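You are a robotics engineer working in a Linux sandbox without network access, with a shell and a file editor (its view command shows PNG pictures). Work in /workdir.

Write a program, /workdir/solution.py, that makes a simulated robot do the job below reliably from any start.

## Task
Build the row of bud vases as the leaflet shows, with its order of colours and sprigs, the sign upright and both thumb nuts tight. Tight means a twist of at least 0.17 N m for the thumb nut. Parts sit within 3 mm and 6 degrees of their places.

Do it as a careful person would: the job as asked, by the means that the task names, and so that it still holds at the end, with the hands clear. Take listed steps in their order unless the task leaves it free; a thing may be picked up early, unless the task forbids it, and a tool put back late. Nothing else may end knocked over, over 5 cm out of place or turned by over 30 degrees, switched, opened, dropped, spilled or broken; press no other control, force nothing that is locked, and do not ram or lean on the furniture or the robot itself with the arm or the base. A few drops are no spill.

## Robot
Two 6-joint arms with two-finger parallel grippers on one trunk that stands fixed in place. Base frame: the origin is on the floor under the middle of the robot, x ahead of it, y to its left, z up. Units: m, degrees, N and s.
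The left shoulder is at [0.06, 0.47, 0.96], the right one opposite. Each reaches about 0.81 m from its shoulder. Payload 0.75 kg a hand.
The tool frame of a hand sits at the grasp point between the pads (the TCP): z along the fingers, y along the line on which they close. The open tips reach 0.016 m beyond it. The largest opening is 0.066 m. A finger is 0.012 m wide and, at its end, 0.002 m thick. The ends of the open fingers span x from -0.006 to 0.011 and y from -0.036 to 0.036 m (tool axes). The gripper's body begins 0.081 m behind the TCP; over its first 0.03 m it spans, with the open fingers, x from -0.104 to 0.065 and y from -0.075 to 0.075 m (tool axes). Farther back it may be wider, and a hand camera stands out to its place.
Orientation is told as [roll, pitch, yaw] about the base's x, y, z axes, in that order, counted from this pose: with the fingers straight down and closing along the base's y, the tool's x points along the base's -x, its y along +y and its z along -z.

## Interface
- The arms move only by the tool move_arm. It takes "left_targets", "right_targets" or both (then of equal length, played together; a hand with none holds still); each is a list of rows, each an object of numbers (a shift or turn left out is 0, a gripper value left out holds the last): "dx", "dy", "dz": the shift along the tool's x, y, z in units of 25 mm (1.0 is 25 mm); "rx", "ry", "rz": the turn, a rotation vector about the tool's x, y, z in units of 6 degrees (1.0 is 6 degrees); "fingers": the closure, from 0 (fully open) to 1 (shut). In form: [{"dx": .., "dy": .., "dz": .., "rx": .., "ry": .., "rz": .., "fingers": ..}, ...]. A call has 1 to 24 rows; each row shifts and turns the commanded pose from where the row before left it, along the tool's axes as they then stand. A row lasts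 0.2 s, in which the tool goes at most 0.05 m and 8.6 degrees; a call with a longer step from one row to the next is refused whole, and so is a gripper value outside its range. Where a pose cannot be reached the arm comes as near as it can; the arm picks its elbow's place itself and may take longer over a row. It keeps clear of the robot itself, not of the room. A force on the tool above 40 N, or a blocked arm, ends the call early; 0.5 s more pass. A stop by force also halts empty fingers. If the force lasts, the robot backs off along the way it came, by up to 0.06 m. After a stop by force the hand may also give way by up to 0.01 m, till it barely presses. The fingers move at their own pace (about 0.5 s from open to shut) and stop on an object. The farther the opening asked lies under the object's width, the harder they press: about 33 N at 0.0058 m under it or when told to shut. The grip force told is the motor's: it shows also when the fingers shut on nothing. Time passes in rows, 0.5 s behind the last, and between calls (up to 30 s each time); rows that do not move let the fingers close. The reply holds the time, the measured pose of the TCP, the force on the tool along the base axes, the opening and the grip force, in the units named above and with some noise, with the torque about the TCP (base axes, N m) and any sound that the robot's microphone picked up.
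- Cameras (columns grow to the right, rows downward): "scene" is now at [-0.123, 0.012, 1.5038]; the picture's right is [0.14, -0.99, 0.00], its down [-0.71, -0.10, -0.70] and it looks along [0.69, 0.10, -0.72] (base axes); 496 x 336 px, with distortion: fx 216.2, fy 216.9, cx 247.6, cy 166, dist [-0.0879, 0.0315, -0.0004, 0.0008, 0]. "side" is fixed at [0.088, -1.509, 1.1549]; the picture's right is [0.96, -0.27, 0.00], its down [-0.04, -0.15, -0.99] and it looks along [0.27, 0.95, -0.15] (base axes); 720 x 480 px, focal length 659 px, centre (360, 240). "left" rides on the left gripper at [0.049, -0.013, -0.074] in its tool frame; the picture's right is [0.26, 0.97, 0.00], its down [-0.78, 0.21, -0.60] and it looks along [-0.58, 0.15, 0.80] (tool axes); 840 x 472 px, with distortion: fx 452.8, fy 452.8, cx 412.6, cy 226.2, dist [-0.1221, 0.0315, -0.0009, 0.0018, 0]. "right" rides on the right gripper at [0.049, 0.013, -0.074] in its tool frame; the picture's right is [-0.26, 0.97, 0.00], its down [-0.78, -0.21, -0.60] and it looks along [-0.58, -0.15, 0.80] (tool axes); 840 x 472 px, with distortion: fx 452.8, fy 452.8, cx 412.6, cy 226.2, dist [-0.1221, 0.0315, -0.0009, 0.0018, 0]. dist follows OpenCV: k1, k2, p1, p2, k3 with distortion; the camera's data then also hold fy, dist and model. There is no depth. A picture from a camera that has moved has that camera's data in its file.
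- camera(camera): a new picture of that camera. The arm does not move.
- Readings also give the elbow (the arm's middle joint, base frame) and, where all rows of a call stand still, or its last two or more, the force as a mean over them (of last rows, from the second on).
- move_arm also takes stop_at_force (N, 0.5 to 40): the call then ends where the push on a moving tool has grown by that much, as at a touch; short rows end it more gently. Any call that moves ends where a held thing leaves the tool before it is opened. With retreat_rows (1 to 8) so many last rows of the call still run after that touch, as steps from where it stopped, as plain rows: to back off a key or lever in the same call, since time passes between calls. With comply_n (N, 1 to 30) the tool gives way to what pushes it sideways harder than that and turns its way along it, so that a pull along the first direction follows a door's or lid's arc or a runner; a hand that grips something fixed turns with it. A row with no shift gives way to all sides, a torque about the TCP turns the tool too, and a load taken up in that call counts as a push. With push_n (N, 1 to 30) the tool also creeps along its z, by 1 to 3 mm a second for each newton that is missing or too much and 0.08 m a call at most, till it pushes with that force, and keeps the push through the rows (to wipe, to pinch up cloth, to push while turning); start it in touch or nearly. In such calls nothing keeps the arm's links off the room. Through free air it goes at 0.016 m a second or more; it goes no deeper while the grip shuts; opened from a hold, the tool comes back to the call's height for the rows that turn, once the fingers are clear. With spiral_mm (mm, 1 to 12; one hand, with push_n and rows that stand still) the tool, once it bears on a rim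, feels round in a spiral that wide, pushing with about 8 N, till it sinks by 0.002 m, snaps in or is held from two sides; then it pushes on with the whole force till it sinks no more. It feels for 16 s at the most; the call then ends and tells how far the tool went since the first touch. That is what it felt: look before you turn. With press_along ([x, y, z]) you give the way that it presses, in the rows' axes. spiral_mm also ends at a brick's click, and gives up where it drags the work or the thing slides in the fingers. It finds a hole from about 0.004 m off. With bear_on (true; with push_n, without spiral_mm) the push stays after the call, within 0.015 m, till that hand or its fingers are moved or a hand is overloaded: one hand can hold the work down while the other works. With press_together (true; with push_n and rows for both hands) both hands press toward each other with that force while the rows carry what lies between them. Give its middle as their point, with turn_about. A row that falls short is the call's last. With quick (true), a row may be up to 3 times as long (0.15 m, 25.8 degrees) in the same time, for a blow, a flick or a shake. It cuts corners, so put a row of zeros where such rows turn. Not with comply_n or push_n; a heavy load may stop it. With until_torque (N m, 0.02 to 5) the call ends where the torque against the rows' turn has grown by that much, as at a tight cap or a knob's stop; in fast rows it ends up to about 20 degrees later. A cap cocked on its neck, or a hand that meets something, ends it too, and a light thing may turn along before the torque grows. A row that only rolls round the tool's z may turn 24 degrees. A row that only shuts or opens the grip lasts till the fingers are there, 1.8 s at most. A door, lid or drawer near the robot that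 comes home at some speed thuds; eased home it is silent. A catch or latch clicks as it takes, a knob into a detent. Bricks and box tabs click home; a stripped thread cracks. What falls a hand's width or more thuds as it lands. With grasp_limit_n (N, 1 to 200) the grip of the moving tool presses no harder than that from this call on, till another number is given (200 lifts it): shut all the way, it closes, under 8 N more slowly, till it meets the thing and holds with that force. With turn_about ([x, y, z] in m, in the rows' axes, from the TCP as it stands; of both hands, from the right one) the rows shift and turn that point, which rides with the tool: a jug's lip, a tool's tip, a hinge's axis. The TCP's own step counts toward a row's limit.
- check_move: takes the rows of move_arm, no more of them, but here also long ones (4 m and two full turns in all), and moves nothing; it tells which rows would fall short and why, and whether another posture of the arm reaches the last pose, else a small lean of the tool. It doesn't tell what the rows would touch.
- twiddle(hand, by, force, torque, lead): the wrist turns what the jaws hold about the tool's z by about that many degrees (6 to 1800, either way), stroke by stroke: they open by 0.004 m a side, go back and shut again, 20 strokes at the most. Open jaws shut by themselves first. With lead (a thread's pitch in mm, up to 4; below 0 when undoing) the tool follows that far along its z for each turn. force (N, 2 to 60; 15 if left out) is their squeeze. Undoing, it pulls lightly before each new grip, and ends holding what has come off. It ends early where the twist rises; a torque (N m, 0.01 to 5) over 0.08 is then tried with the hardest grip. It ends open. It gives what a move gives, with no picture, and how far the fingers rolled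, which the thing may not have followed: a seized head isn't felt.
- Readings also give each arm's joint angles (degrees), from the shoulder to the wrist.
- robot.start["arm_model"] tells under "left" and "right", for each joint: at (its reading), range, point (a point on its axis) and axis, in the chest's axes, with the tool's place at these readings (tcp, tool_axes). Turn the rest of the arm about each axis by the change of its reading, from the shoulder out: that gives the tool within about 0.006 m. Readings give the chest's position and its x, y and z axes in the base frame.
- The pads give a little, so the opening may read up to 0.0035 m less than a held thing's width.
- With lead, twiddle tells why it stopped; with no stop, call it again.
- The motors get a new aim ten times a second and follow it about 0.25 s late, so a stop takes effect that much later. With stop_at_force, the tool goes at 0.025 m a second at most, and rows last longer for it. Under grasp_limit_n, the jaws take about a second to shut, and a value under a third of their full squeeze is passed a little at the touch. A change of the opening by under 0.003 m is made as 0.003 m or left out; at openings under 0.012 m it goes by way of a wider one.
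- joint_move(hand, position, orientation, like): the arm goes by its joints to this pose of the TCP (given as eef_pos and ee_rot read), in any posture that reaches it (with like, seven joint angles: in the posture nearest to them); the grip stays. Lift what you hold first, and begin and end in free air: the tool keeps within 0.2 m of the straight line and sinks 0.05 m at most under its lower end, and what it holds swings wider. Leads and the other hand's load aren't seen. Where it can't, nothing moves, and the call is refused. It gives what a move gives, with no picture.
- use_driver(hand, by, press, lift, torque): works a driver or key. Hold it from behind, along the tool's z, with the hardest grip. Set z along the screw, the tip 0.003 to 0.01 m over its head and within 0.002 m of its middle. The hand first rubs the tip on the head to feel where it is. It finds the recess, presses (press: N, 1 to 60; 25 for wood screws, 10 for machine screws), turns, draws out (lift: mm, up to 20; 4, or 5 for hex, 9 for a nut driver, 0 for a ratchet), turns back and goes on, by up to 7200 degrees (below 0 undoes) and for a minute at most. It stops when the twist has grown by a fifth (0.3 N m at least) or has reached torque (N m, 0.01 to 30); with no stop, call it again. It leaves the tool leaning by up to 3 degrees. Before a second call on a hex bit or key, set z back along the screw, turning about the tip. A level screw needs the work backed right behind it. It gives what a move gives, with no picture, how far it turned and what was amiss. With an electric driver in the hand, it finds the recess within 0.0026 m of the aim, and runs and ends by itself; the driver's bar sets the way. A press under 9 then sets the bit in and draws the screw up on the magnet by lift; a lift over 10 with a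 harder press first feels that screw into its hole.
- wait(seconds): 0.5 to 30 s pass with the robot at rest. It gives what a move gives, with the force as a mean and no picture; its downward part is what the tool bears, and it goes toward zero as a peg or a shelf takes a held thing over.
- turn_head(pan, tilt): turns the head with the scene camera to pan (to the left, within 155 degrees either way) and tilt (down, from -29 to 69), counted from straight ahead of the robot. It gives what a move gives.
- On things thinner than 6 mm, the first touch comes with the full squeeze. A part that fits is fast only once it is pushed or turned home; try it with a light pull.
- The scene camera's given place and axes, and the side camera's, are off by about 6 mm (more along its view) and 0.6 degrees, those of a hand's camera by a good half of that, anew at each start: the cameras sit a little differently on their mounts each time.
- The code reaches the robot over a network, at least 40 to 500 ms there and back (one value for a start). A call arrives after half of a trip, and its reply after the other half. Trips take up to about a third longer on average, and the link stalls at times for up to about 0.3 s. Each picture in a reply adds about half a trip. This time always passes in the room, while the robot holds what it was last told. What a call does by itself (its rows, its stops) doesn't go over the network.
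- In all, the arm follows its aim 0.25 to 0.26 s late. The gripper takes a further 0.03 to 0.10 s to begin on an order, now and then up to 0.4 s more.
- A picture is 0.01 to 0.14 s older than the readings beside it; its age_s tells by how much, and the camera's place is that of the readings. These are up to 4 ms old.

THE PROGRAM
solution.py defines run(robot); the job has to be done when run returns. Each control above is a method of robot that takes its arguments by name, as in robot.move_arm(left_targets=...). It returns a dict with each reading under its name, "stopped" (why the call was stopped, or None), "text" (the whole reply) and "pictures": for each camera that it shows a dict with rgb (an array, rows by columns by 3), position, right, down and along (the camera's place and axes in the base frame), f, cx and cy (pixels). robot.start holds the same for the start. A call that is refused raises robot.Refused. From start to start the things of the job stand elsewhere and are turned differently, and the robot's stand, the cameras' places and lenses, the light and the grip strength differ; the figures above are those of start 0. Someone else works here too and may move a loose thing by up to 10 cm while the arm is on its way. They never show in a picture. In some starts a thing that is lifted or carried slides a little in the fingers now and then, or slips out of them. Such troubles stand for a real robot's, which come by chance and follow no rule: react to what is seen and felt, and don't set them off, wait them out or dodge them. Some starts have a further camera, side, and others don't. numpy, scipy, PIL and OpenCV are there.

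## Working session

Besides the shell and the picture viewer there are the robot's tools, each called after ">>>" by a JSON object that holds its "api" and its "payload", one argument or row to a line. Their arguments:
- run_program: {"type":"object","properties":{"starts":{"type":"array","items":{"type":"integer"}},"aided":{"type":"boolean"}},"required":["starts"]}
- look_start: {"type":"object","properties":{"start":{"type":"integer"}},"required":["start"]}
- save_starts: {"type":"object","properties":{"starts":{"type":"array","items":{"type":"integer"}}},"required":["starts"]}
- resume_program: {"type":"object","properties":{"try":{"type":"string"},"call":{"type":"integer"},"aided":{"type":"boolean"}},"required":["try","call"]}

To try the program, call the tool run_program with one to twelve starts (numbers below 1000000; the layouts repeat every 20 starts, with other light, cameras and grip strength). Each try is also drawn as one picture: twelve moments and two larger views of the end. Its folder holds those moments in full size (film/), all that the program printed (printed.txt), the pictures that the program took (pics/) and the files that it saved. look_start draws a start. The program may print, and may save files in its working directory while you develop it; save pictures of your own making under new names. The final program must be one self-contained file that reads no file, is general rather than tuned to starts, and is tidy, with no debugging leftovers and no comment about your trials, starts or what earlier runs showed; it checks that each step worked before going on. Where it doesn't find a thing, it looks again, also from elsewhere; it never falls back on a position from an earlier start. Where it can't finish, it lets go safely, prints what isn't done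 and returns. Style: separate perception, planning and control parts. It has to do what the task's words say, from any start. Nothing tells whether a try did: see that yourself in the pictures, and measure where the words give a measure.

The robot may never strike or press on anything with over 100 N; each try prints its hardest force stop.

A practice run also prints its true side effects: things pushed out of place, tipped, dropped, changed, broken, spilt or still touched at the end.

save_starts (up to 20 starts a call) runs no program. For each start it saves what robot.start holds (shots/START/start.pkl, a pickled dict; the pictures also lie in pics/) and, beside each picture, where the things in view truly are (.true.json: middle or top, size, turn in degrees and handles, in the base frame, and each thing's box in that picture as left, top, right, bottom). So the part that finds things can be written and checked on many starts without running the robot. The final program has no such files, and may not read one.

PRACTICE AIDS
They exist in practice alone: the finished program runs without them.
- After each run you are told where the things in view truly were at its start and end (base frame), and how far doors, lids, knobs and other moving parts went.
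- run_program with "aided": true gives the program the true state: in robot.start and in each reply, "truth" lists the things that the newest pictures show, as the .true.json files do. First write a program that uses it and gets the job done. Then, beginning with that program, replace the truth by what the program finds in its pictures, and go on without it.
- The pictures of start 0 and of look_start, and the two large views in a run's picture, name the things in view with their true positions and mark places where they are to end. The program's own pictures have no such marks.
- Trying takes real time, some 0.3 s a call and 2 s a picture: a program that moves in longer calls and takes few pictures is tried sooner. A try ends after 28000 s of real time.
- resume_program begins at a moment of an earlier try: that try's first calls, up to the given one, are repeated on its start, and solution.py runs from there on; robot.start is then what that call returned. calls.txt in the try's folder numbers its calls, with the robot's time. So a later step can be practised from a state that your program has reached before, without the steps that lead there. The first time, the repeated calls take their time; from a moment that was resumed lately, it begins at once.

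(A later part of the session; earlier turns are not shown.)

```bash
cd /workdir && ls && ls src dev && cat src/d_kit.py && cat src/m_nuts.py
```

```text
dev
pics
runs
shots
solution.py
src
start0
dev:
C.pkl
DD.pkl
G.json
H.py
R.py
S.py
__pycache__
a1.py
a10.py
a11.py
a12.py
a13.py
a14.py
a15.py
a16.py
a2.py
a3.py
a4.py
a5.py
a6.py
a7.py
a8.py
a9.py
ba.py
br.sh
build.py
col1.pkl
col5.pkl
col8.pkl
dr.py
droprun.py
e1.py
e2.py
e3.py
e4.py
e5.py
e6.py
e7.py
f1.py
f2.py
f3.py
f4.py
f5.py
f6.py
f7.py
f8.py
f9.py
fr.py
full.py
g1.py
g2.py
g3.py
geo.py
hs.py
kick.py
lg.sh
lib0.py
lib1.py
m.png
m1.py
m2.png
m2.py
m3.py
m4.py
m5.py
m6.py
m7.py
m8.py
mo.py
mont.py
mv.sh
o1.txt
o2.txt
off.py
old_k_job.py
plot.py
seg.sh
sg.sh
snap
sub.py
summ.py
t1.py
t10.py
t11.py
t12.py
t2.py
t3.py
t4.py
t5.py
t6.py
t7.py
t8.py
t9.py
tw.py
tx.py
u1.py
u2.py
u3.py
u4.py
u5.py
u6.py
u7.py
u8.py
u9.py
v1.py
v2.py
v3.py
v4.py
v5.py
v6.py
v7.py
v8.py
v9.py
w1.py
w2.py
w3.py
w4.py
w5.py
w6.py
w7.py
w8.py
w9.py
x1.py
x2.py
x3.py
z.py
zoom.py

src:
a_math.py
b_shape.py
c_kinematics.py
d_kit.py
e_world.py
f_picture.py
g_view.py
h_eyes.py
i_plan.py
j_control.py
k_scout.py
l_handler.py
m_nuts.py
n_job.py
# =====================================================================================
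# The kit: sizes of its parts and of the tray it comes on, and the leaflet's order
# =====================================================================================

VASE_COLOURS = ("red", "orange", "white", "green", "blue", "purple")  # from the left
SPRIG_SEATS = {"money plant": (0, 2, 4), "flower": (1, 3, 5)}

# In millimetres. The base's x points away from its sign slot, its y to the left.
TRAY_HEIGHT, REST_HEIGHT = 6, 14
BASE_HEIGHT, ROW_X, SLOT_X = 24, 12, -31
SEAT_YS = (135, 81, 27, -27, -81, -135)
SOCKET_YS = (177, -177)
SEAT_DEPTH, SOCKET_DEPTH, SLOT_DEPTH = 9, 18, 9
POST_SHOULDER, POST_HEIGHT, VASE_HEIGHT, RAIL_HEIGHT, SIGN_HEIGHT = 82.5, 100, 94, 10, 30
VASE_FLOOR, NUT_TRAVEL = 6, 6

# How each kind of part can rest on a level top: its pitch in degrees, the height of its middle
# in millimetres, and the turns about the vertical that look different.
RESTS = {
    "base": ((0, 12, range(-45, 46, 3)),),
    "rail": ((0, 5, range(-90, 90, 3)), (0, 5 + REST_HEIGHT, range(-30, 31, 3))),
    "post": ((0, 50, range(-45, 45, 15)), (90, 8.8, range(0, 360, 8))),
    "vase": ((0, 47, (0,)), (90, 19.9, range(0, 360, 10))),
    "sign": ((0, 15, range(-90, 90, 10)), (90, 2.5, range(-90, 90, 10))),
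    "nut": ((0, 9.3, (0,)), (180, 8, (0,)), (90, 11.5, range(0, 360, 15))),
    "sprig": ((84, 11, range(0, 360, 4)),),
}

# Log ratios red/green and blue/green, and log brightness against the tray's wood.
COLOURS = {
    "pine": (0.14, -0.26, 0.0), "walnut": (0.24, -0.22, -0.62), "brass": (0.24, -0.9, -0.45),
    "red": (1.1, 0.12, -0.8), "orange": (0.69, -0.75, -0.62), "white": (0.04, -0.05, 0.0),
    "green": (-0.52, -0.74, -0.7), "blue": (-0.68, 0.62, -0.62), "purple": (0.46, 0.72, -0.66),
    "yellow": (0.12, -1.45, -0.33), "leaf": (-0.26, -0.72, -0.87), "cream": (0.09, -0.17, -0.15),
}


def resting(part, pitch, height, turn):
    """The pose of a part that rests with its middle over the origin."""
    axes = rotation(Z * turn * DEG) @ rotation(Y * pitch * DEG)
    return pose(Z * height * MM, axes) @ pose(-part.shape.middle)


def attitudes(part, upright=False):
    return [resting(part, pitch, height, turn) for pitch, height, turns in RESTS[part.kind]
            if pitch == 0 or not upright for turn in turns]


def tray_shape():
    shape = Shape(3).box(0, 0, 339, 859, -TRAY_HEIGHT, 0, ("top",))
    return shape.patch("pine", (-150, 145), np.linspace(-400, 400, 9), (0,))


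def rack_shapes():
    """The racks on the tray, each with its place in the tray's axes."""
    rests = Shape()
    for y in (-108, 108):
        rests.box(0, y, 70, 11.8, 0, REST_HEIGHT, ("top",))
    return {"post rack": (Shape().box(0, 0, 44, 130, 0, 16, ("top", "bottom")), (-45, -305)),
            "sprig rack": (Shape().box(0, 0, 110, 170, 0, 40), (80, -315)),
            "sign rack": (Shape().box(0, 0, 30, 98.5, 0, 8, ("top", "bottom")), (-125, 320)),
            "rail rack": (rests, (50, 0))}


def surroundings_shape():
    """Room to stay out of: the table, and the leaflet leaning behind the tray."""
    shape = Shape().box(0, 0, 900, 1600, -100, -TRAY_HEIGHT, ())
    return shape.hull([(x, y, z) for x, z in ((170, 0), (400, 0), (400, 300), (290, 300))
                       for y in (-270, 270)])


def clutter_shape():
    """Room beside the tray that other things may take up."""
    return Shape().box(0, 630, 500, 380, -100, 60, ()).box(0, -630, 500, 380, -100, 60, ())


def base_shape():
    shape = Shape().box(0, 0, 90, 400, 0, BASE_HEIGHT).rectangle(SLOT_X, 0, BASE_HEIGHT, 6.8, 71.6)
    for y in SEAT_YS:
        shape.circle(ROW_X, y, BASE_HEIGHT, 20.75)
    for y in SOCKET_YS:
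        shape.rectangle(ROW_X, y, BASE_HEIGHT, 18.7, 18.7)
    return shape.patch("walnut", (-36, 36), np.linspace(-190, 190, 9), (BASE_HEIGHT - 2,))


def rail_shape():
    shape = Shape().box(0, 0, 38, 390, 0, RAIL_HEIGHT)
    for radius, ys in ((11, SEAT_YS), (3.9, SOCKET_YS)):
        for y in ys:
            shape.circle(0, y, RAIL_HEIGHT, radius)
    return shape.patch("walnut", (-12, 12), (-188, -108, -54, 0, 54, 108, 188), (RAIL_HEIGHT - 2,))


def post_shape():
    shape = Shape(1).box(0, 0, 17.6, 17.6, 0, POST_SHOULDER)
    shape.profile([(2.9, POST_SHOULDER), (2.9, POST_HEIGHT - 2)])
    shape.drum(2, POST_SHOULDER, POST_HEIGHT)
    return shape.patch("walnut", (-3, 3), (-3, 3), (35, 50, 65, 77))


def vase_shape(colour):
    shape = Shape(1)
    shape.profile([(19.85, 4), (19.85, 54), (19.2, 57), (18.2, 60), (15.5, 63), (8.8, 68.5)])
    shape.profile([(8.8, 68.5), (8.65, 87)]).profile([(9.1, 89), (9.1, 92.5)])
    shape.drum(8.3, 60, VASE_HEIGHT).drum(19, 0, 4)
    shape.circle(0, 0, VASE_HEIGHT, 6.4).circle(0, 0, 1, 19.55, -Z, wall=True)
    return shape.patch(colour, (-9, 9), (-9, 9), (14, 32, 50)).patch(colour, (0,), (0,), (66, 76, 86))


def sign_shape():
    shape = Shape(1).box(0, 0, 4.9, 69.6, 0, SIGN_HEIGHT)
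    return shape.patch("cream", (0,), (-31, -15, 0, 15, 31), (SIGN_HEIGHT - 2,))


def nut_shape():
    shape = Shape(0.8).profile([(11.9, 0), (11.9, 11.4), (9.9, 15.6)])
    shape.profile([(9.9, 15.6), (7, 17.4), (3, 18.6)])
    for height, radius in ((0, 11.7), (11.4, 11.8)):
        shape.circle(0, 0, height, radius, -Z, wall=True)
    shape.circle(0, 0, 15.6, 9.9, wall=True).circle(0, 0, 0, 4.5, -Z)
    return shape.patch("brass", (-4, 4), (-4, 4), (6, 10))


def sprig_shape(kind):
    shape = Shape(1).patch("leaf", (0,), (0,), np.linspace(45, 120, 8))
    if kind == "flower":
        shape.profile([(2, 1), (2, 140)]).drum(18, 141, 150)
        return shape.patch("yellow", (-8, 8), (-8, 8), (145,))
    shape.profile([(2, 1), (2, 124)]).drum(8, 124, 138).drum(13, 138, 172).drum(18, 145, 163)
    return shape.patch("leaf", (-5, 5), (-5, 5), (148,))


# =====================================================================================
# Skills: running a thumb nut down its stud
# =====================================================================================

class NutTurner:
    SWING = 165 * DEG  # of the wrist, to either side
    OPENING = HANDLING["nut"].openings[0] * MM
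    SEATED = 2.8 * MM  # the most that the camera may see between a seated nut and the rail
    # In N m, all above the 0.17 that count as tight. The fingers may slip before the first ones.
    TWISTS = (0.26, 0.26, 0.24, 0.24, 0.22, 0.22, 0.2, 0.2, 0.18, 0.18)

    def __init__(self, handler, nut, home):
        self.handler, self.scout, self.world = handler, handler.scout, handler.world
        self.nut, self.post, self.home = nut, home.carrier, home
        self.stud = Seat(self.post, shifted(home.local, Z * NUT_TRAVEL * MM), 1.5, 2, binds=True)
        self.arm, self.drags = None, []

    def start(self):
        """Sets the nut on the stud and gives it the first few turns."""
        if self.nut.parent is self.post:
            self._approach()
        else:
            self.handler.bring(self.nut, self.stud)
            self.arm = self.handler.arm
            self.handler.wiggle(self.nut, 0, 1.3 * MM, 2)
            log("   on stud", mm(self.stud.misses(self.nut)))
            self._run_down()
            self.handler.let_go(self.nut)
        for _ in range(3):
            self._stroke(-self.SWING, self._run_down)
        if self._withdraw() > NUT_TRAVEL * MM - MM:
            raise Setback("the nut has not taken the thread")

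    def tighten(self):
        self._approach()
        twist = 0
        if any(self._stroke(-self.SWING, self._run_down) and self._gap() < self.SEATED for _ in range(9)):
            twist = next((twist for twist, start in zip(self.TWISTS, itertools.cycle((-10, -25, 5)))
                          if self._stroke(start * DEG, partial(self._twist_to, twist))), 0)
        gap = self._withdraw()
        if not twist or gap > self.SEATED:
            raise Setback(f"the nut is not tight, and is seen {gap / MM:.1f} mm above the rail")
        print(f"a nut is tight: it took {twist} N m")

    def _approach(self):
        hand = self.scout.nearest_hand(self.nut.position)
        self.arm, outward = self.scout.arms[hand], self.nut.position - hand.shoulder
        heading = np.arctan2(outward[1], outward[0])
        self.arm.travel(backed(self._tool(heading), APPROACH), opening=self.OPENING)
        self.scout.require(self._look(), self.nut)
        self.arm.slide(self._tool(heading))

    def _withdraw(self):
        """Leaves the nut, and tells how far it is from its home."""
        hand = self.arm.hand
        self.arm.roll(-hand.readings[5], 23.5 * DEG)
        self._look()
        self.arm.slide(backed(hand.pose, APPROACH))
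        self.scout.require(self.scout.eyes.look(hand), self.nut)
        log("   gap", mm(self.home.misses(self.nut)))
        return self._gap()

    def _gap(self):
        return self.home.misses(self.nut)[0]

    def _tool(self, heading):
        foot = self.nut.middle - self.nut.shape.middle
        return level_pose(*foot, heading) @ HANDLING["nut"].holds[0].tool

    def _look(self):
        world = self.world
        world.unsettle(self.nut, spread((0.1, 0.1, 1), 0))
        world.unsettle(self.post, spread((0.3, 0.3, 0), 0.3))
        world.unsettle(world.rail, sliding(1, 0.3))
        world.unsettle(world.base, sliding(0.5, 0.1))
        return self.scout.eyes.track(self.arm.hand)

    def _stroke(self, start, turn):
        """Takes a new grip with the wrist at start, makes a turn, and tells what that found."""
        arm, hand, handling = self.arm, self.arm.hand, HANDLING["nut"]
        arm.roll(start - hand.readings[5], 23.5 * DEG)
        self.scout.require(self._look())
        arm.settle(self._tool(yaw_of(hand.pose) + np.pi), 0.8 * MM)
        arm.set_fingers(0, handling.force)
        log("   stroke", mm(self.home.misses(self.nut)), mm(carry(inverse(hand.pose), self.nut.position)), hand.opening, "rail", d6(difference(self.world.rail.local, np.eye(4))))
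        try:
            if abs(hand.opening / MM - handling.width + 1) > 3.5:
                raise Setback("the fingers did not close on the nut")
            return turn()
        finally:
            arm.set_fingers(self.OPENING)

    def _run_down(self):
        """Turns slowly to the end of the wrist's swing; tells whether the nut came to its seat."""
        while (rest := self.SWING - self.arm.hand.readings[5]) > 10 * DEG:
            if self.arm.roll(min(rest, 112 * DEG), 4.8 * DEG, 0.1) or self.arm.twist > 0.3:
                return True
            self.drags.append(self.arm.twist)
        return False

    def _twist_to(self, twist):
        """A short turn, as slipping fingers walk off the nut; tells whether the twist was reached."""
        reached = self.arm.roll(13 * DEG, 2 * DEG, twist)
        self.arm.roll(5 * DEG, 3 * DEG)
        # The wrist's friction is what it read while the nut ran free, and grows with the load.
        least = (self.arm.twist - np.median([*self.drags, 0.2]) - 0.03) / 1.25
        log("      twists", twist, reached, round(self.arm.twist, 2), round(least, 2), self.arm.hand.opening)
        return least > twist or (reached and self.arm.twist > twist)
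```

```bash
cd /workdir; ls runs | tail -3; ls runs/033* | head -30; cat dev/br.sh dev/R.py dev/H.py dev/full.py dev/S.py
```

```text
033_start149
033_start150
033_start151
runs/033_start140:
calls.txt
ck_s10.pkl
ck_s11.pkl
ck_s12.pkl
ck_s13.pkl
ck_s14.pkl
ck_s15.pkl
ck_s16.pkl
ck_s17.pkl
ck_s18.pkl
ck_s19.pkl
ck_s20.pkl
ck_s21.pkl
ck_s9.pkl
ck_x1065.pkl
ck_x443.pkl
ck_x544.pkl
ck_x585.pkl
ck_x647.pkl
ck_x736.pkl
ck_x745.pkl
ck_x756.pkl
ck_x773.pkl
ck_x786.pkl
ck_x889.pkl
ck_x967.pkl
film
film.png
log.txt
#!/bin/bash
# br.sh run : brief of all starts
for d in /workdir/runs/$1_start*; do echo "--- $d"; grep -E '^(#|EX|SETB|DROP|FAILED|REPLAN|TRACK|LOST|REFU|agree|exam|Trace|end|[A-Za-z]*Error)|twists|opening' $d/log.txt | grep -v "torque grew" | cut -c1-${2:-170}; done
from H import *
from plot import grid
D.log=sys.stdout
def rl(run,s,k):
    w,c,d=pickle.load(gzip.open(f'/workdir/runs/{run}_start{s}/w{k:03d}.gz'));d['rgb']=cv2.imdecode(d['rgb'],1)
    v=View(w,w.scene_camera if c=='scene' else w.hands[c].camera,Picture(d));return w,v,w.hands.get(c)
def ck(run,s,name): return pickle.load(open(f'/workdir/runs/{run}_start{s}/ck_{name}.pkl','rb'))[0]
def moves(run,s):
    f=open(f'/workdir/runs/{run}_start{s}/moves.pkl','rb');M=[]
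    while 1:
        try: M.append(pickle.load(f))
        except EOFError: return M
def seen(run,s,k):
    w,v,h=rl(run,s,k);v.mask(h.fingers.values());v.mask(w.other(h).solids,3*MM);v.fit_all();return w,v,h
"""dev harness: logging robot, overlays, checkpoints"""
import S
from S import *
import traceback,gzip
class D: calls=0;looks=0;log=None;job=None;truth=None;clock=0;pics=0
def log(*a):
    if a[0]!='      rival': print(*a,file=D.log,flush=True)
def mm(v): return '('+' '.join(f'{x*1e3:.1f}' for x in v)+')'
def d6(e): return mm(e[:3])+'('+' '.join(f'{x/DEG:.1f}' for x in e[3:])+')'
def ev(v,*ps): return ' '.join(f'{p.kind}:{e.samples},{e.edges*100:.0f},{e.colour*100:.0f}' for p in ps for e in [v.evidence.get(p,Evidence())])
S.ev=ev;S.D=D;S.log=log;S.mm=mm;S.d6=d6
class Spy:
    def __init__(s,r): s.r=r;s.start=r.start;s.Refused=r.Refused
    def __reduce__(s): return (int,())
    def __getattr__(s,n):
        def f(**k):
            try: o=getattr(s.r,n)(**k)
            except s.r.Refused as e: D.calls+=1;log('REFUSED',n,e);raise
            D.calls+=1;D.clock=o.get('clock',D.clock)
            if o.get('truth'): D.truth=o['truth']
            if n=='camera': D.data=o['pictures'][k['camera']]
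            extra={a:b for a,b in o.items() if not a.startswith(('left','right','chest','head')) and a not in('text','pictures','truth','clock','taken','stopped','stops so far')}
            if o.get('stopped') or extra or n=='twiddle': log(f'#{D.calls}',n,o.get('stopped'),{a:b for a,b in extra.items() if not a.startswith('stopped')})
            print(D.calls,n,o['text'].replace('\n',' | '),file=D.text,flush=True)
            return o
        return f
def save_view(v,before):
    D.looks+=1;im=overlay(v,2 if v.camera.name=='scene' else 1);cv2.imwrite(f'v{D.looks:03d}.jpg',im)
    ev=' '.join(f"{b.name.replace(' vase','').replace(' ','')[:5]}:{e.samples},{e.edges*100:.0f},{e.colour*100:.0f}" for b,e in v.evidence.items() if (e.samples>=25 and not e.confirms and b.kind!='rack'))
    log(f'  v{D.looks} #{D.calls} {v.camera.name[0]}',ev)
def hook():
    look=Eyes.look;ft=Eyes.find_tray;pic=Link.picture
    def picture(s,c):
        p=pic(s,c);d=dict(D.data);d['rgb']=cv2.imencode('.jpg',d['rgb'],[cv2.IMWRITE_JPEG_QUALITY,98,cv2.IMWRITE_JPEG_SAMPLING_FACTOR,cv2.IMWRITE_JPEG_SAMPLING_FACTOR_444])[1]
        with gzip.open(f'w{D.looks+1:03d}.gz','wb',1) as f: pickle.dump((s.world,c,d),f)
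        return p
    def l(s,*a,**k): v=look(s,*a,**k);save_view(v,None);return v
    def t(s,*a,**k): v=ft(s,*a,**k);save_view(v,None);return v
    fo=Arm.follow
    def follow(s,path,*a,**k):
        q0=s.angles;tr=s.lead.weights.copy();a0=s.aim;se=np.zeros(6);last=q0
        for p in path: mv=np.abs(p-last)>.04*DEG;se=np.where(mv,np.sign(p-last),se);last=np.where(mv,p,last)
        held=s.hand.world.held_by(s.hand)
        try: return fo(s,path,*a,**k)
        finally:
            cmd=lambda a:Chain.solve(shifted(a,-s.hand.shoulder))+s.hand.misreading(s.hand.loads)
            pickle.dump(dict(side=s.side,call=D.calls,q0=q0,path=np.array(path),q=s.angles,c0=cmd(a0),c=cmd(s.aim),senses=se,held=held and held.kind,trim=tr,push=k.get('push'),loads=s.hand.loads),D.moves);D.moves.flush()
    Arm.follow=follow;D.moves=open('moves.pkl','wb')
    Eyes.look=l;Eyes.find_tray=t;Link.picture=picture
def checkpoint(name):
    pickle.dump((D.job,D.calls,D.looks),open(f'ck_{name}.pkl','wb'));log(f'== {name} call {D.calls} t {D.clock}')
S.checkpoint=checkpoint
class Grip: pass
Move.__setstate__=lambda s,d:s.__dict__.update({"hold":Hold(d.get("tool"),0),**d})
S.Grip=Grip
def refresh(w):
    if not hasattr(w,'platform'): w.platform=Body(w,'platform',platform_shape(),local=np.eye(4))
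    if not hasattr(w,'clutter'): w.clutter=Body(w,'clutter',clutter_shape(),w.tray,np.eye(4))
    if not hasattr(w,'stills'): w.stills=[Body(w,'still camera') for _ in range(3)]
    new={b.name:b.shape for b in World().bodies if b.kind!='finger'}
    for b in w.bodies:
        if b.name in new: b.shape=new[b.name]
    for h in w.hands.values():
        for s,f in h.fingers.items(): f.shape=finger_shape(s)
def main(robot,script,resume=None):
    D.log=open('log.txt','w');D.text=open('text.txt','w');hook();spy=Spy(robot)
    try:
        if resume:
            s=os.getcwd().split('start')[-1].split('_')[0]
            D.job,D.calls,D.looks=pickle.load(open(glob.glob(f'/workdir/runs/{resume[0]}_start{s}/ck_{resume[1]}.pkl')[0],'rb'));D.job.scout.link.robot=spy;refresh(D.job.world)
        else: D.job=Job(spy)
        script(D.job)
    except Exception: log(traceback.format_exc());print('EXC')
    log('end call',D.calls,'t',D.clock)
def drops(plan):
    """practice: lets go of parts in mid-carry. plan: {part: [share or None, ...]} for its successive carries"""
    fo=Arm.follow
    def follow(s,path,*a,**k):
        part=s.hand.world.held_by(s.hand)
        if plan.get(part) and length(s.hand.tool_at(path[-1])[:2,3]-s.hand.position[:2])>.06:
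            share=plan[part].pop(0)
            if share is not None:
                fo(s,path[:max(1,int(len(path)*share))]);log('DROP',part.name,mm(part.position));f=HANDLING[part.kind]
                s.set_fingers((f.width+(40 if part.kind=='sprig' else 8))*MM);s.set_fingers(f.shut*MM);raise Setback('dropped for practice')
        return fo(s,path,*a,**k)
    Arm.follow=follow
def go_on(j,last=0):
    """runs the steps, skipping those that fail"""
    while len(j.steps)>last:
        if not j._carry_out(*j.steps[0]):
            log('FAILED',j.steps[0][0]);return False
        del j.steps[0];checkpoint(f's{len(j.steps)}')
    return True
import sys; sys.path.insert(0,'/workdir/dev')
from H import *
def run(robot): main(robot,lambda j:j.run())
"""loads the src parts into this namespace, with drawing helpers"""
import glob,pickle,sys,os,time,json
for f in sorted(glob.glob('/workdir/src/*.py')): exec(compile(open(f).read(),f,'exec'))
np.set_printoptions(suppress=True,linewidth=220,precision=2)
def overlay(view,sc=1,flip=True,bodies=None):
    im=((view.picture.rgb[...,::-1]/255.)**.75*255).astype(np.uint8)
    e=cv2.morphologyEx(view.picture.free,cv2.MORPH_GRADIENT,np.ones((2,2)));im[e>0]=(160,100,0)
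    im=cv2.resize(im,None,fx=sc,fy=sc,interpolation=cv2.INTER_CUBIC if sc>1 else cv2.INTER_AREA)
    B=bodies or view.world.things();s=view._sample(B,5/sc)
    for u,o in zip(s.pixels,s.owners):
        ev=view.evidence.get(B[o],Evidence())
        cv2.circle(im,tuple(np.rint(((u+.5)*sc-.5)*8).astype(int)),7,(0,255,0) if ev.confirms else (0,0,255),-1,cv2.LINE_AA,3)
    return np.ascontiguousarray(im[::-1,::-1]) if flip and view.camera.name!='scene' else im
def evtext(view): return ' '.join(f"{b.name.replace(' vase','').replace(' ','')[:6]}:{e.samples},{e.edges*100:.0f},{e.colour*100:.0f}" for b,e in view.evidence.items() if e.samples)
```

```bash
cd /workdir && diff dev/snap/031/src/d_kit.py src/d_kit.py 2>/dev/null || ls dev/snap/031; cat src/b_shape.py
```

```text
a_math.py
b_shape.py
c_kinematics.py
d_kit.py
e_world.py
f_picture.py
g_view.py
h_eyes.py
i_plan.py
j_control.py
k_scout.py
l_handler.py
m_nuts.py
n_job.py
# =====================================================================================
# Shapes: the edges that a thing shows, and the solids with which it hides other things
# =====================================================================================

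class Shape:
    """Built from boxes, flat loops and turned profiles; all sizes are given in millimetres."""

    def __init__(self, spacing=1.5):
        self.spacing = spacing
        self.edge_count = 0
        self.creases = np.zeros((0, 14))  # point, tangent, two face normals, edge number, step
        self.turned = np.zeros((0, 6))    # radius, height, their slopes, edge number, step
        self.hulls = []                   # outward planes of each convex solid
        self.drums = []                   # radius, bottom, top
        self.corners = np.zeros((0, 3))
        self.patches = []                 # colour, points that show it

    @property
    def middle(self):
        return (self.corners.min(0) + self.corners.max(0)) / 2

    @property
    def size(self):
        """The radius of a ball about the middle that holds all of it."""
        return length(np.ptp(self.corners, axis=0)) / 2

    def _add(self, points, tangents, face_a, face_b, step):
        columns = [points * MM, tangents, face_a, face_b, [self.edge_count, step * MM]]
        rows = np.hstack([np.broadcast_to(c, (len(points), np.shape(c)[-1])) for c in columns])
        self.creases = np.vstack([self.creases, rows])
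        self.edge_count += 1

    def line(self, start, end, face_a=Z, face_b=Z):
        start, end = np.array(start, float), np.array(end, float)
        count = int(length(end - start) / self.spacing + 1.37)
        shares = (np.arange(count)[:, None] + 0.5) / count
        self._add(start + shares * (end - start), unit(end - start), face_a, face_b,
                  length(end - start) / count)
        return self

    def rectangle(self, x, y, z, size_x, size_y):
        corners = [(x + a * size_x / 2, y + b * size_y / 2, z)
                   for a, b in ((-1, -1), (1, -1), (1, 1), (-1, 1))]
        for start, end in zip(corners, corners[1:] + corners[:1]):
            self.line(start, end)
        return self

    def circle(self, x, y, z, radius, face=Z, wall=False):
        count = max(12, int(2 * np.pi * radius / self.spacing))
        angles = np.arange(count) * 2 * np.pi / count
        outward = np.c_[np.cos(angles), np.sin(angles), np.zeros(count)]
        self._add(outward * radius + (x, y, z), np.cross(Z, outward), face,
                  outward if wall else face, 2 * np.pi * radius / count)
        return self

    def box(self, x, y, size_x, size_y, bottom, top, edges=("top", "sides", "bottom")):
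        middle = np.array([x, y, (bottom + top) / 2])
        half = np.array([size_x, size_y, top - bottom]) / 2
        self.hull(middle + lattice((-1, 1), (-1, 1), (-1, 1)) * half)
        walls = [X, Y, -X, -Y]
        pairs = {"top": [(wall, Z) for wall in walls], "bottom": [(wall, -Z) for wall in walls],
                 "sides": list(zip(walls, walls[1:] + walls[:1]))}
        for face_a, face_b in (pair for name in edges for pair in pairs[name]):
            centre = middle + (face_a + face_b) * half
            along = np.cross(face_a, face_b) * half
            self.line(centre - along, centre + along, face_a, face_b)
        return self

    def profile(self, points):
        """A surface turned about z through (radius, height) points, from the bottom up."""
        points = np.array(points, float)
        for start, end in zip(points, points[1:]):
            count = int(length(end - start) / self.spacing + 1.37)
            shares = (np.arange(count)[:, None] + 0.5) / count
            rest = [*unit(end - start), self.edge_count, length(end - start) / count * MM]
            rows = np.c_[(start + shares * (end - start)) * MM, np.tile(rest, (count, 1))]
            self.turned = np.vstack([self.turned, rows])
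            self.drum(min(start[0], end[0]), start[1], end[1])
        self.edge_count += 2
        return self

    def drum(self, radius, bottom, top):
        self.drums.append((radius * MM, bottom * MM, top * MM))
        angles, heights = lattice(np.arange(8) * np.pi / 4, (bottom, top)).T
        rims = np.c_[radius * np.cos(angles), radius * np.sin(angles), heights]
        self.corners = np.vstack([self.corners, rims * MM])
        return self

    def hull(self, corners):
        corners = np.array(corners) * MM
        self.hulls.append(np.unique(ConvexHull(corners).equations.round(6), axis=0))
        self.corners = np.vstack([self.corners, corners])
        return self

    def patch(self, colour, xs, ys, zs):
        self.patches.append((colour, lattice(xs, ys, zs) * MM))
        return self

    def surface(self):
        """Points spread over the outside."""
        sides = [self.outline(eye)[0][::6] for eye in (X + Z / 9, Y - Z / 9, -X - Y)]
        return np.vstack([self.corners, *sides])

    def outline(self, eye):
        """Points, tangents, edge numbers and spacings of the edges that face the eye."""
        sight = unit(eye - self.creases[:, :3])
        facing = np.maximum((sight * self.creases[:, 6:9]).sum(1),
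                            (sight * self.creases[:, 9:12]).sum(1))
        parts = [self.creases[facing > 0.08][:, [0, 1, 2, 3, 4, 5, 12, 13]]]
        radius, height, out, up, number, step = self.turned.T
        cosine = (radius + (eye[2] - height) * out / up) / max(length(eye[:2]), 1e-6)
        for side in (0, 1):
            angle = np.arctan2(eye[1], eye[0]) + (2 * side - 1) * np.arccos(np.clip(cosine, -1, 1))
            cos, sin = np.cos(angle), np.sin(angle)
            points = np.c_[radius * cos, radius * sin, height]
            tangents = unit(np.cross(np.c_[up * cos, up * sin, -out], eye - points))
            parts.append(np.c_[points, tangents, number + side, step][np.abs(cosine) < 0.97])
        rows = np.vstack(parts)
        return rows[:, :3], rows[:, 3:6], rows[:, 6].astype(int), rows[:, 7]

    def hides(self, eye, points, margin):
        """Which points lie behind the solids, grown by margin, as seen from the eye."""
        rays = points - eye
        rays[np.abs(rays) < 1e-9] = 1e-9
        hidden = np.zeros(len(points), bool)
        for planes in self.hulls:
            rate = rays @ planes[:, :3].T + 1e-12
            crossing = (margin - planes[:, :3] @ eye - planes[:, 3]) / rate
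            enter = np.where(rate < 0, crossing, -np.inf).max(1)
            leave = np.where(rate > 0, crossing, np.inf).min(1)
            hidden |= (enter < np.minimum(leave, 1)) & (leave > 0)
        square = (rays[:, :2] ** 2).sum(1)
        nearest = -(rays[:, :2] @ eye[:2]) / square
        miss = eye[:2] @ eye[:2] - nearest ** 2 * square
        for radius, bottom, top in self.drums:
            half = np.sqrt(np.maximum((radius + margin) ** 2 - miss, 0) / square)
            a, b = (bottom - margin - eye[2]) / rays[:, 2], (top + margin - eye[2]) / rays[:, 2]
            enter = np.maximum(nearest - half, np.minimum(a, b))
            leave = np.minimum(nearest + half, np.maximum(a, b))
            hidden |= (enter < np.minimum(leave, 1)) & (leave > 0)
        return hidden

    def gaps(self, points):
        """About how far each point lies outside the solids; below zero inside."""
        gaps = [(points @ planes[:, :3].T + planes[:, 3]).max(1) for planes in self.hulls]
        radial, height = np.hypot(points[:, 0], points[:, 1]), points[:, 2]
        gaps += [np.maximum(radial - radius, np.maximum(bottom - height, height - top))
                 for radius, bottom, top in self.drums]
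        return np.min(gaps, axis=0)
```

```bash
cd /workdir && diff dev/snap/031/d_kit.py src/d_kit.py; diff dev/snap/031/m_nuts.py src/m_nuts.py; grep -nE 'stroke|gap|on stud|twists|SETB|^==' runs/033_start140/log.txt | sed -n 10,70p | cut -c1-170; echo; grep -nE 'stroke|gap|on stud|twists|SETB|^==' runs/030_start121/log.txt | sed -n 10,50p | cut -c1-170
```

```text
25c25
<     "nut": ((0, 8, (0,)), (180, 8, (0,)), (90, 12, range(0, 360, 20))),
---
>     "nut": ((0, 9.3, (0,)), (180, 8, (0,)), (90, 11.5, range(0, 360, 15))),
43a44,48
> def attitudes(part, upright=False):
>     return [resting(part, pitch, height, turn) for pitch, height, turns in RESTS[part.kind]
>             if pitch == 0 or not upright for turn in turns]
> 
> 
111,114c116,120
<     shape = Shape(0.8).profile([(12.05, 0), (12.05, 11.5), (10.4, 16)])
<     for height in (0, 11.3):
<         shape.circle(0, 0, height, 11.9, -Z, wall=True)
<     shape.circle(0, 0, 16, 10.4)
---
>     shape = Shape(0.8).profile([(11.9, 0), (11.9, 11.4), (9.9, 15.6)])
>     shape.profile([(9.9, 15.6), (7, 17.4), (3, 18.6)])
>     for height, radius in ((0, 11.7), (11.4, 11.8)):
>         shape.circle(0, 0, height, radius, -Z, wall=True)
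>     shape.circle(0, 0, 15.6, 9.9, wall=True).circle(0, 0, 0, 4.5, -Z)
121c127
<         shape.profile([(2, 1), (2, 140)]).drum(19, 141, 148)
---
>         shape.profile([(2, 1), (2, 140)]).drum(18, 141, 150)
123c129
<     shape.profile([(2, 1), (2, 124)]).drum(8, 124, 140).drum(13, 140, 155).drum(19, 155, 172)
---
>     shape.profile([(2, 1), (2, 124)]).drum(8, 124, 138).drum(13, 138, 172).drum(18, 145, 163)
214:== s12 call 312 t 601.5
245:== s11 call 360 t 680.4
276:   on stud (3.7 0.8)
278:   stroke (7.9 0.4) (0.9 0.2 21.1) 0.0232 rail (12.0 0.7 88.8)(0.0 -0.0 0.3)
280:   stroke (7.9 0.4) (0.7 0.8 20.1) 0.0226 rail (12.6 -0.2 88.8)(-0.0 -0.0 0.2)
282:   stroke (7.2 0.3) (0.8 0.5 20.4) 0.0223 rail (12.4 0.2 88.8)(-0.0 -0.0 0.2)
285:   gap (5.8 0.3)
286:SETBACK start the left nut the nut has not taken the thread 443
287:== x443 call 443 t 907.4
290:   stroke (5.6 0.3) (0.4 0.1 20.0) 0.0229 rail (11.7 0.3 88.8)(-0.0 -0.0 0.0)
292:   stroke (5.3 0.3) (0.3 0.1 20.4) 0.0229 rail (12.0 -0.0 88.8)(-0.0 0.0 0.0)
294:   stroke (5.0 0.2) (0.3 -0.1 19.9) 0.0223 rail (12.3 0.2 88.8)(-0.0 -0.0 -0.1)
297:   gap (2.8 0.2)
298:== s10 call 482 t 1014.2
319:   on stud (3.7 1.1)
321:   stroke (7.8 0.4) (0.8 -1.2 19.3) 0.0232 rail (12.2 -0.0 88.8)(-0.0 0.0 -0.1)
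323:   stroke (8.0 0.3) (0.8 -0.8 20.4) 0.0229 rail (12.1 -0.3 88.7)(-0.0 0.1 -0.2)
325:   stroke (7.4 0.3) (1.3 -0.1 19.3) 0.0223 rail (12.3 -0.3 88.7)(-0.0 0.1 -0.2)
329:   gap (8.7 0.4)
330:SETBACK start the right nut the nut has not taken the thread 544
331:== x544 call 544 t 1167.5
334:   stroke (7.3 0.3) (0.4 0.2 20.1) 0.0226 rail (11.6 -0.2 88.8)(-0.0 0.1 -0.2)
336:   stroke (6.6 0.2) (1.0 -0.6 19.5) 0.0223 rail (11.9 -0.3 88.7)(-0.0 0.1 -0.1)
338:   stroke (5.7 0.1) (0.9 0.1 19.0) 0.0229 rail (12.2 -0.3 88.7)(-0.0 0.1 -0.1)
341:   gap (7.2 0.2)
342:SETBACK start the right nut the nut has not taken the thread 585
343:== x585 call 585 t 1275.7
346:   stroke (4.8 0.2) (0.6 0.2 19.1) 0.0229 rail (11.5 -1.6 88.7)(-0.0 0.1 0.1)
349:   stroke (4.0 0.2) (-0.8 0.9 20.1) 0.0226 rail (11.4 -1.6 88.7)(-0.0 0.1 0.1)
352:   stroke (3.9 0.2) (-0.9 0.9 19.9) 0.0223 rail (11.5 -1.6 88.7)(-0.0 0.1 0.1)
356:   gap (3.0 0.2)
357:== s9 call 618 t 1335.5
360:   stroke (2.8 0.3) (0.3 0.7 18.9) 0.0223 rail (11.3 -1.6 88.7)(-0.0 0.2 0.2)
363:   stroke (2.7 0.3) (0.7 0.1 19.3) 0.0229 rail (11.6 -1.4 88.7)(-0.0 0.2 0.2)
364:      twists 0.26 False 0.29 0.11 0.0223
366:   stroke (3.2 0.3) (1.2 0.2 18.9) 0.0223 rail (11.7 -1.3 88.7)(-0.0 0.2 0.1)
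368:      twists 0.26 True 0.37 0.18 0.0223
371:   gap (3.2 0.3)
372:SETBACK tighten the right nut the nut is not tight, and is seen 3.2 mm above the rail 647
373:== x647 call 647 t 1373.7
376:   stroke (2.9 0.3) (-0.0 0.8 19.9) 0.0226 rail (11.3 -1.6 88.7)(-0.0 0.2 0.1)
379:   stroke (3.3 0.3) (2.6 1.1 18.8) 0.0226 rail (11.4 -1.6 88.7)(0.0 0.2 0.1)
382:   stroke (3.5 0.3) (-0.3 0.7 18.7) 0.0226 rail (11.5 -1.6 88.7)(0.0 0.2 0.1)
385:   stroke (3.5 0.3) (-0.5 1.0 18.4) 0.0226 rail (11.3 -1.6 88.7)(0.0 0.2 0.1)
388:   stroke (3.5 0.3) (0.6 0.9 20.3) 0.0226 rail (11.3 -1.6 88.6)(0.0 0.2 0.1)
391:   stroke (3.6 0.3) (0.6 0.9 17.8) 0.0229 rail (11.2 -1.6 88.6)(0.0 0.2 0.2)
394:   stroke (3.6 0.4) (0.6 0.9 19.3) 0.0226 rail (11.3 -1.6 88.6)(0.0 0.2 0.2)
397:   stroke (3.5 0.4) (-0.2 0.8 17.5) 0.0226 rail (11.3 -1.7 88.6)(0.0 0.2 0.1)
400:   stroke (3.6 0.5) (0.4 1.2 19.2) 0.0226 rail (11.3 -1.6 88.6)(0.0 0.2 0.1)
404:   gap (2.8 0.4)
405:SETBACK tighten the right nut the nut is not tight, and is seen 2.8 mm above the rail 736
406:== x736 call 736 t 1480.9
409:SETBACK tighten the right nut something holds the right hand up 745
410:== x745 call 745 t 1492.8
413:   stroke (2.7 0.5) (1.0 0.8 18.6) 0.0226 rail (11.4 -1.6 88.6)(0.0 0.2 0.1)
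415:SETBACK tighten the right nut stopped in row 14 (right hand): the held thing left the tool 756
416:== x756 call 756 t 1521.0
419:   stroke (2.7 0.5) (-0.3 0.7 21.4) 0.0223 rail (11.3 -1.6 88.6)(0.0 0.2 0.1)
421:SETBACK tighten the right nut stopped in row 12 (right hand): the held thing left the tool 773
422:== x773 call 773 t 1551.6
425:   stroke (2.5 0.6) (-0.5 0.9 20.1) 0.0226 rail (11.3 -1.5 88.6)(0.0 0.2 0.1)

202:== s12 call 304 t 661.8
221:== s11 call 333 t 724.1
250:   on stud (1.0 0.8)
252:   stroke (6.0 0.0) (0.6 1.0 19.6) 0.0223 rail (12.8 -0.1 88.9)(0.0 0.0 0.3)
254:   stroke (5.4 0.0) (0.5 0.3 19.2) 0.0223 rail (12.8 0.0 88.9)(0.0 0.1 0.4)
256:   stroke (4.5 0.1) (1.2 -0.5 20.3) 0.023 rail (13.0 0.3 88.9)(0.0 0.1 0.4)
259:   gap (3.3 0.3)
260:== s10 call 414 t 943.9
276:   on stud (0.4 1.4)
278:   stroke (6.0 0.4) (0.2 0.8 20.1) 0.0223 rail (11.5 0.1 88.9)(0.0 0.2 -0.0)
280:   stroke (5.5 0.5) (2.1 -0.0 20.0) 0.023 rail (11.4 -0.4 88.9)(0.0 0.2 -0.1)
282:   stroke (4.5 0.5) (1.5 -0.2 19.7) 0.0228 rail (12.2 0.3 88.9)(0.0 0.2 0.1)
285:   gap (3.9 0.5)
286:== s9 call 476 t 1121.1
289:   stroke (3.7 0.5) (1.3 0.2 19.5) 0.0221 rail (11.7 0.1 88.9)(0.0 0.2 0.1)
291:   stroke (3.0 0.5) (1.0 0.3 19.7) 0.023 rail (11.5 -0.1 88.9)(0.0 0.2 0.1)
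293:   stroke (2.1 0.6) (0.5 0.8 18.3) 0.023 rail (11.7 -0.7 88.9)(0.0 0.2 0.1)
295:   stroke (1.2 0.7) (1.5 0.2 18.2) 0.0219 rail (12.1 -0.3 88.9)(0.0 0.2 -0.1)
298:   stroke (0.9 0.6) (1.3 -0.2 18.6) 0.0228 rail (11.8 0.1 88.8)(0.0 0.2 0.1)
299:      twists 0.26 False 0.44 0.0216
301:   stroke (0.9 0.6) (0.9 0.1 18.9) 0.023 rail (12.2 0.1 88.8)(0.0 0.2 -0.1)
302:      twists 0.26 False 0.33 0.023
304:   stroke (1.0 0.6) (1.9 -0.3 19.3) 0.0223 rail (12.2 -0.0 88.8)(0.0 0.2 0.0)
306:      twists 0.24 True 0.49 0.0223
309:   gap (0.8 0.6)
310:== s8 call 546 t 1298.2
313:   stroke (3.4 0.3) (0.7 0.2 19.2) 0.0228 rail (12.6 0.1 88.8)(0.0 0.2 -0.2)
315:   stroke (2.5 0.3) (0.7 1.0 20.7) 0.0221 rail (12.8 0.0 88.8)(0.0 0.2 -0.2)
317:   stroke (1.7 0.3) (0.6 -0.3 19.6) 0.023 rail (12.5 0.0 88.8)(0.0 0.2 -0.2)
319:   stroke (1.2 0.2) (1.5 0.1 18.9) 0.0228 rail (12.6 0.0 88.8)(0.0 0.2 -0.2)
322:   stroke (0.5 0.2) (0.3 -0.4 19.4) 0.0228 rail (12.4 -0.0 88.8)(0.0 0.2 -0.3)
324:      twists 0.26 True 0.37 0.023
327:   gap (0.6 0.4)
328:== s7 call 599 t 1442.0
340:SETBACK place the money plant sprig something holds the right hand up 624
341:== x624 call 624 t 1509.6
364:== s6 call 651 t 1563.0
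392:== s5 call 690 t 1655.1
418:== s4 call 726 t 1745.1
446:== s3 call 766 t 1848.1
473:== s2 call 806 t 1946.4
```

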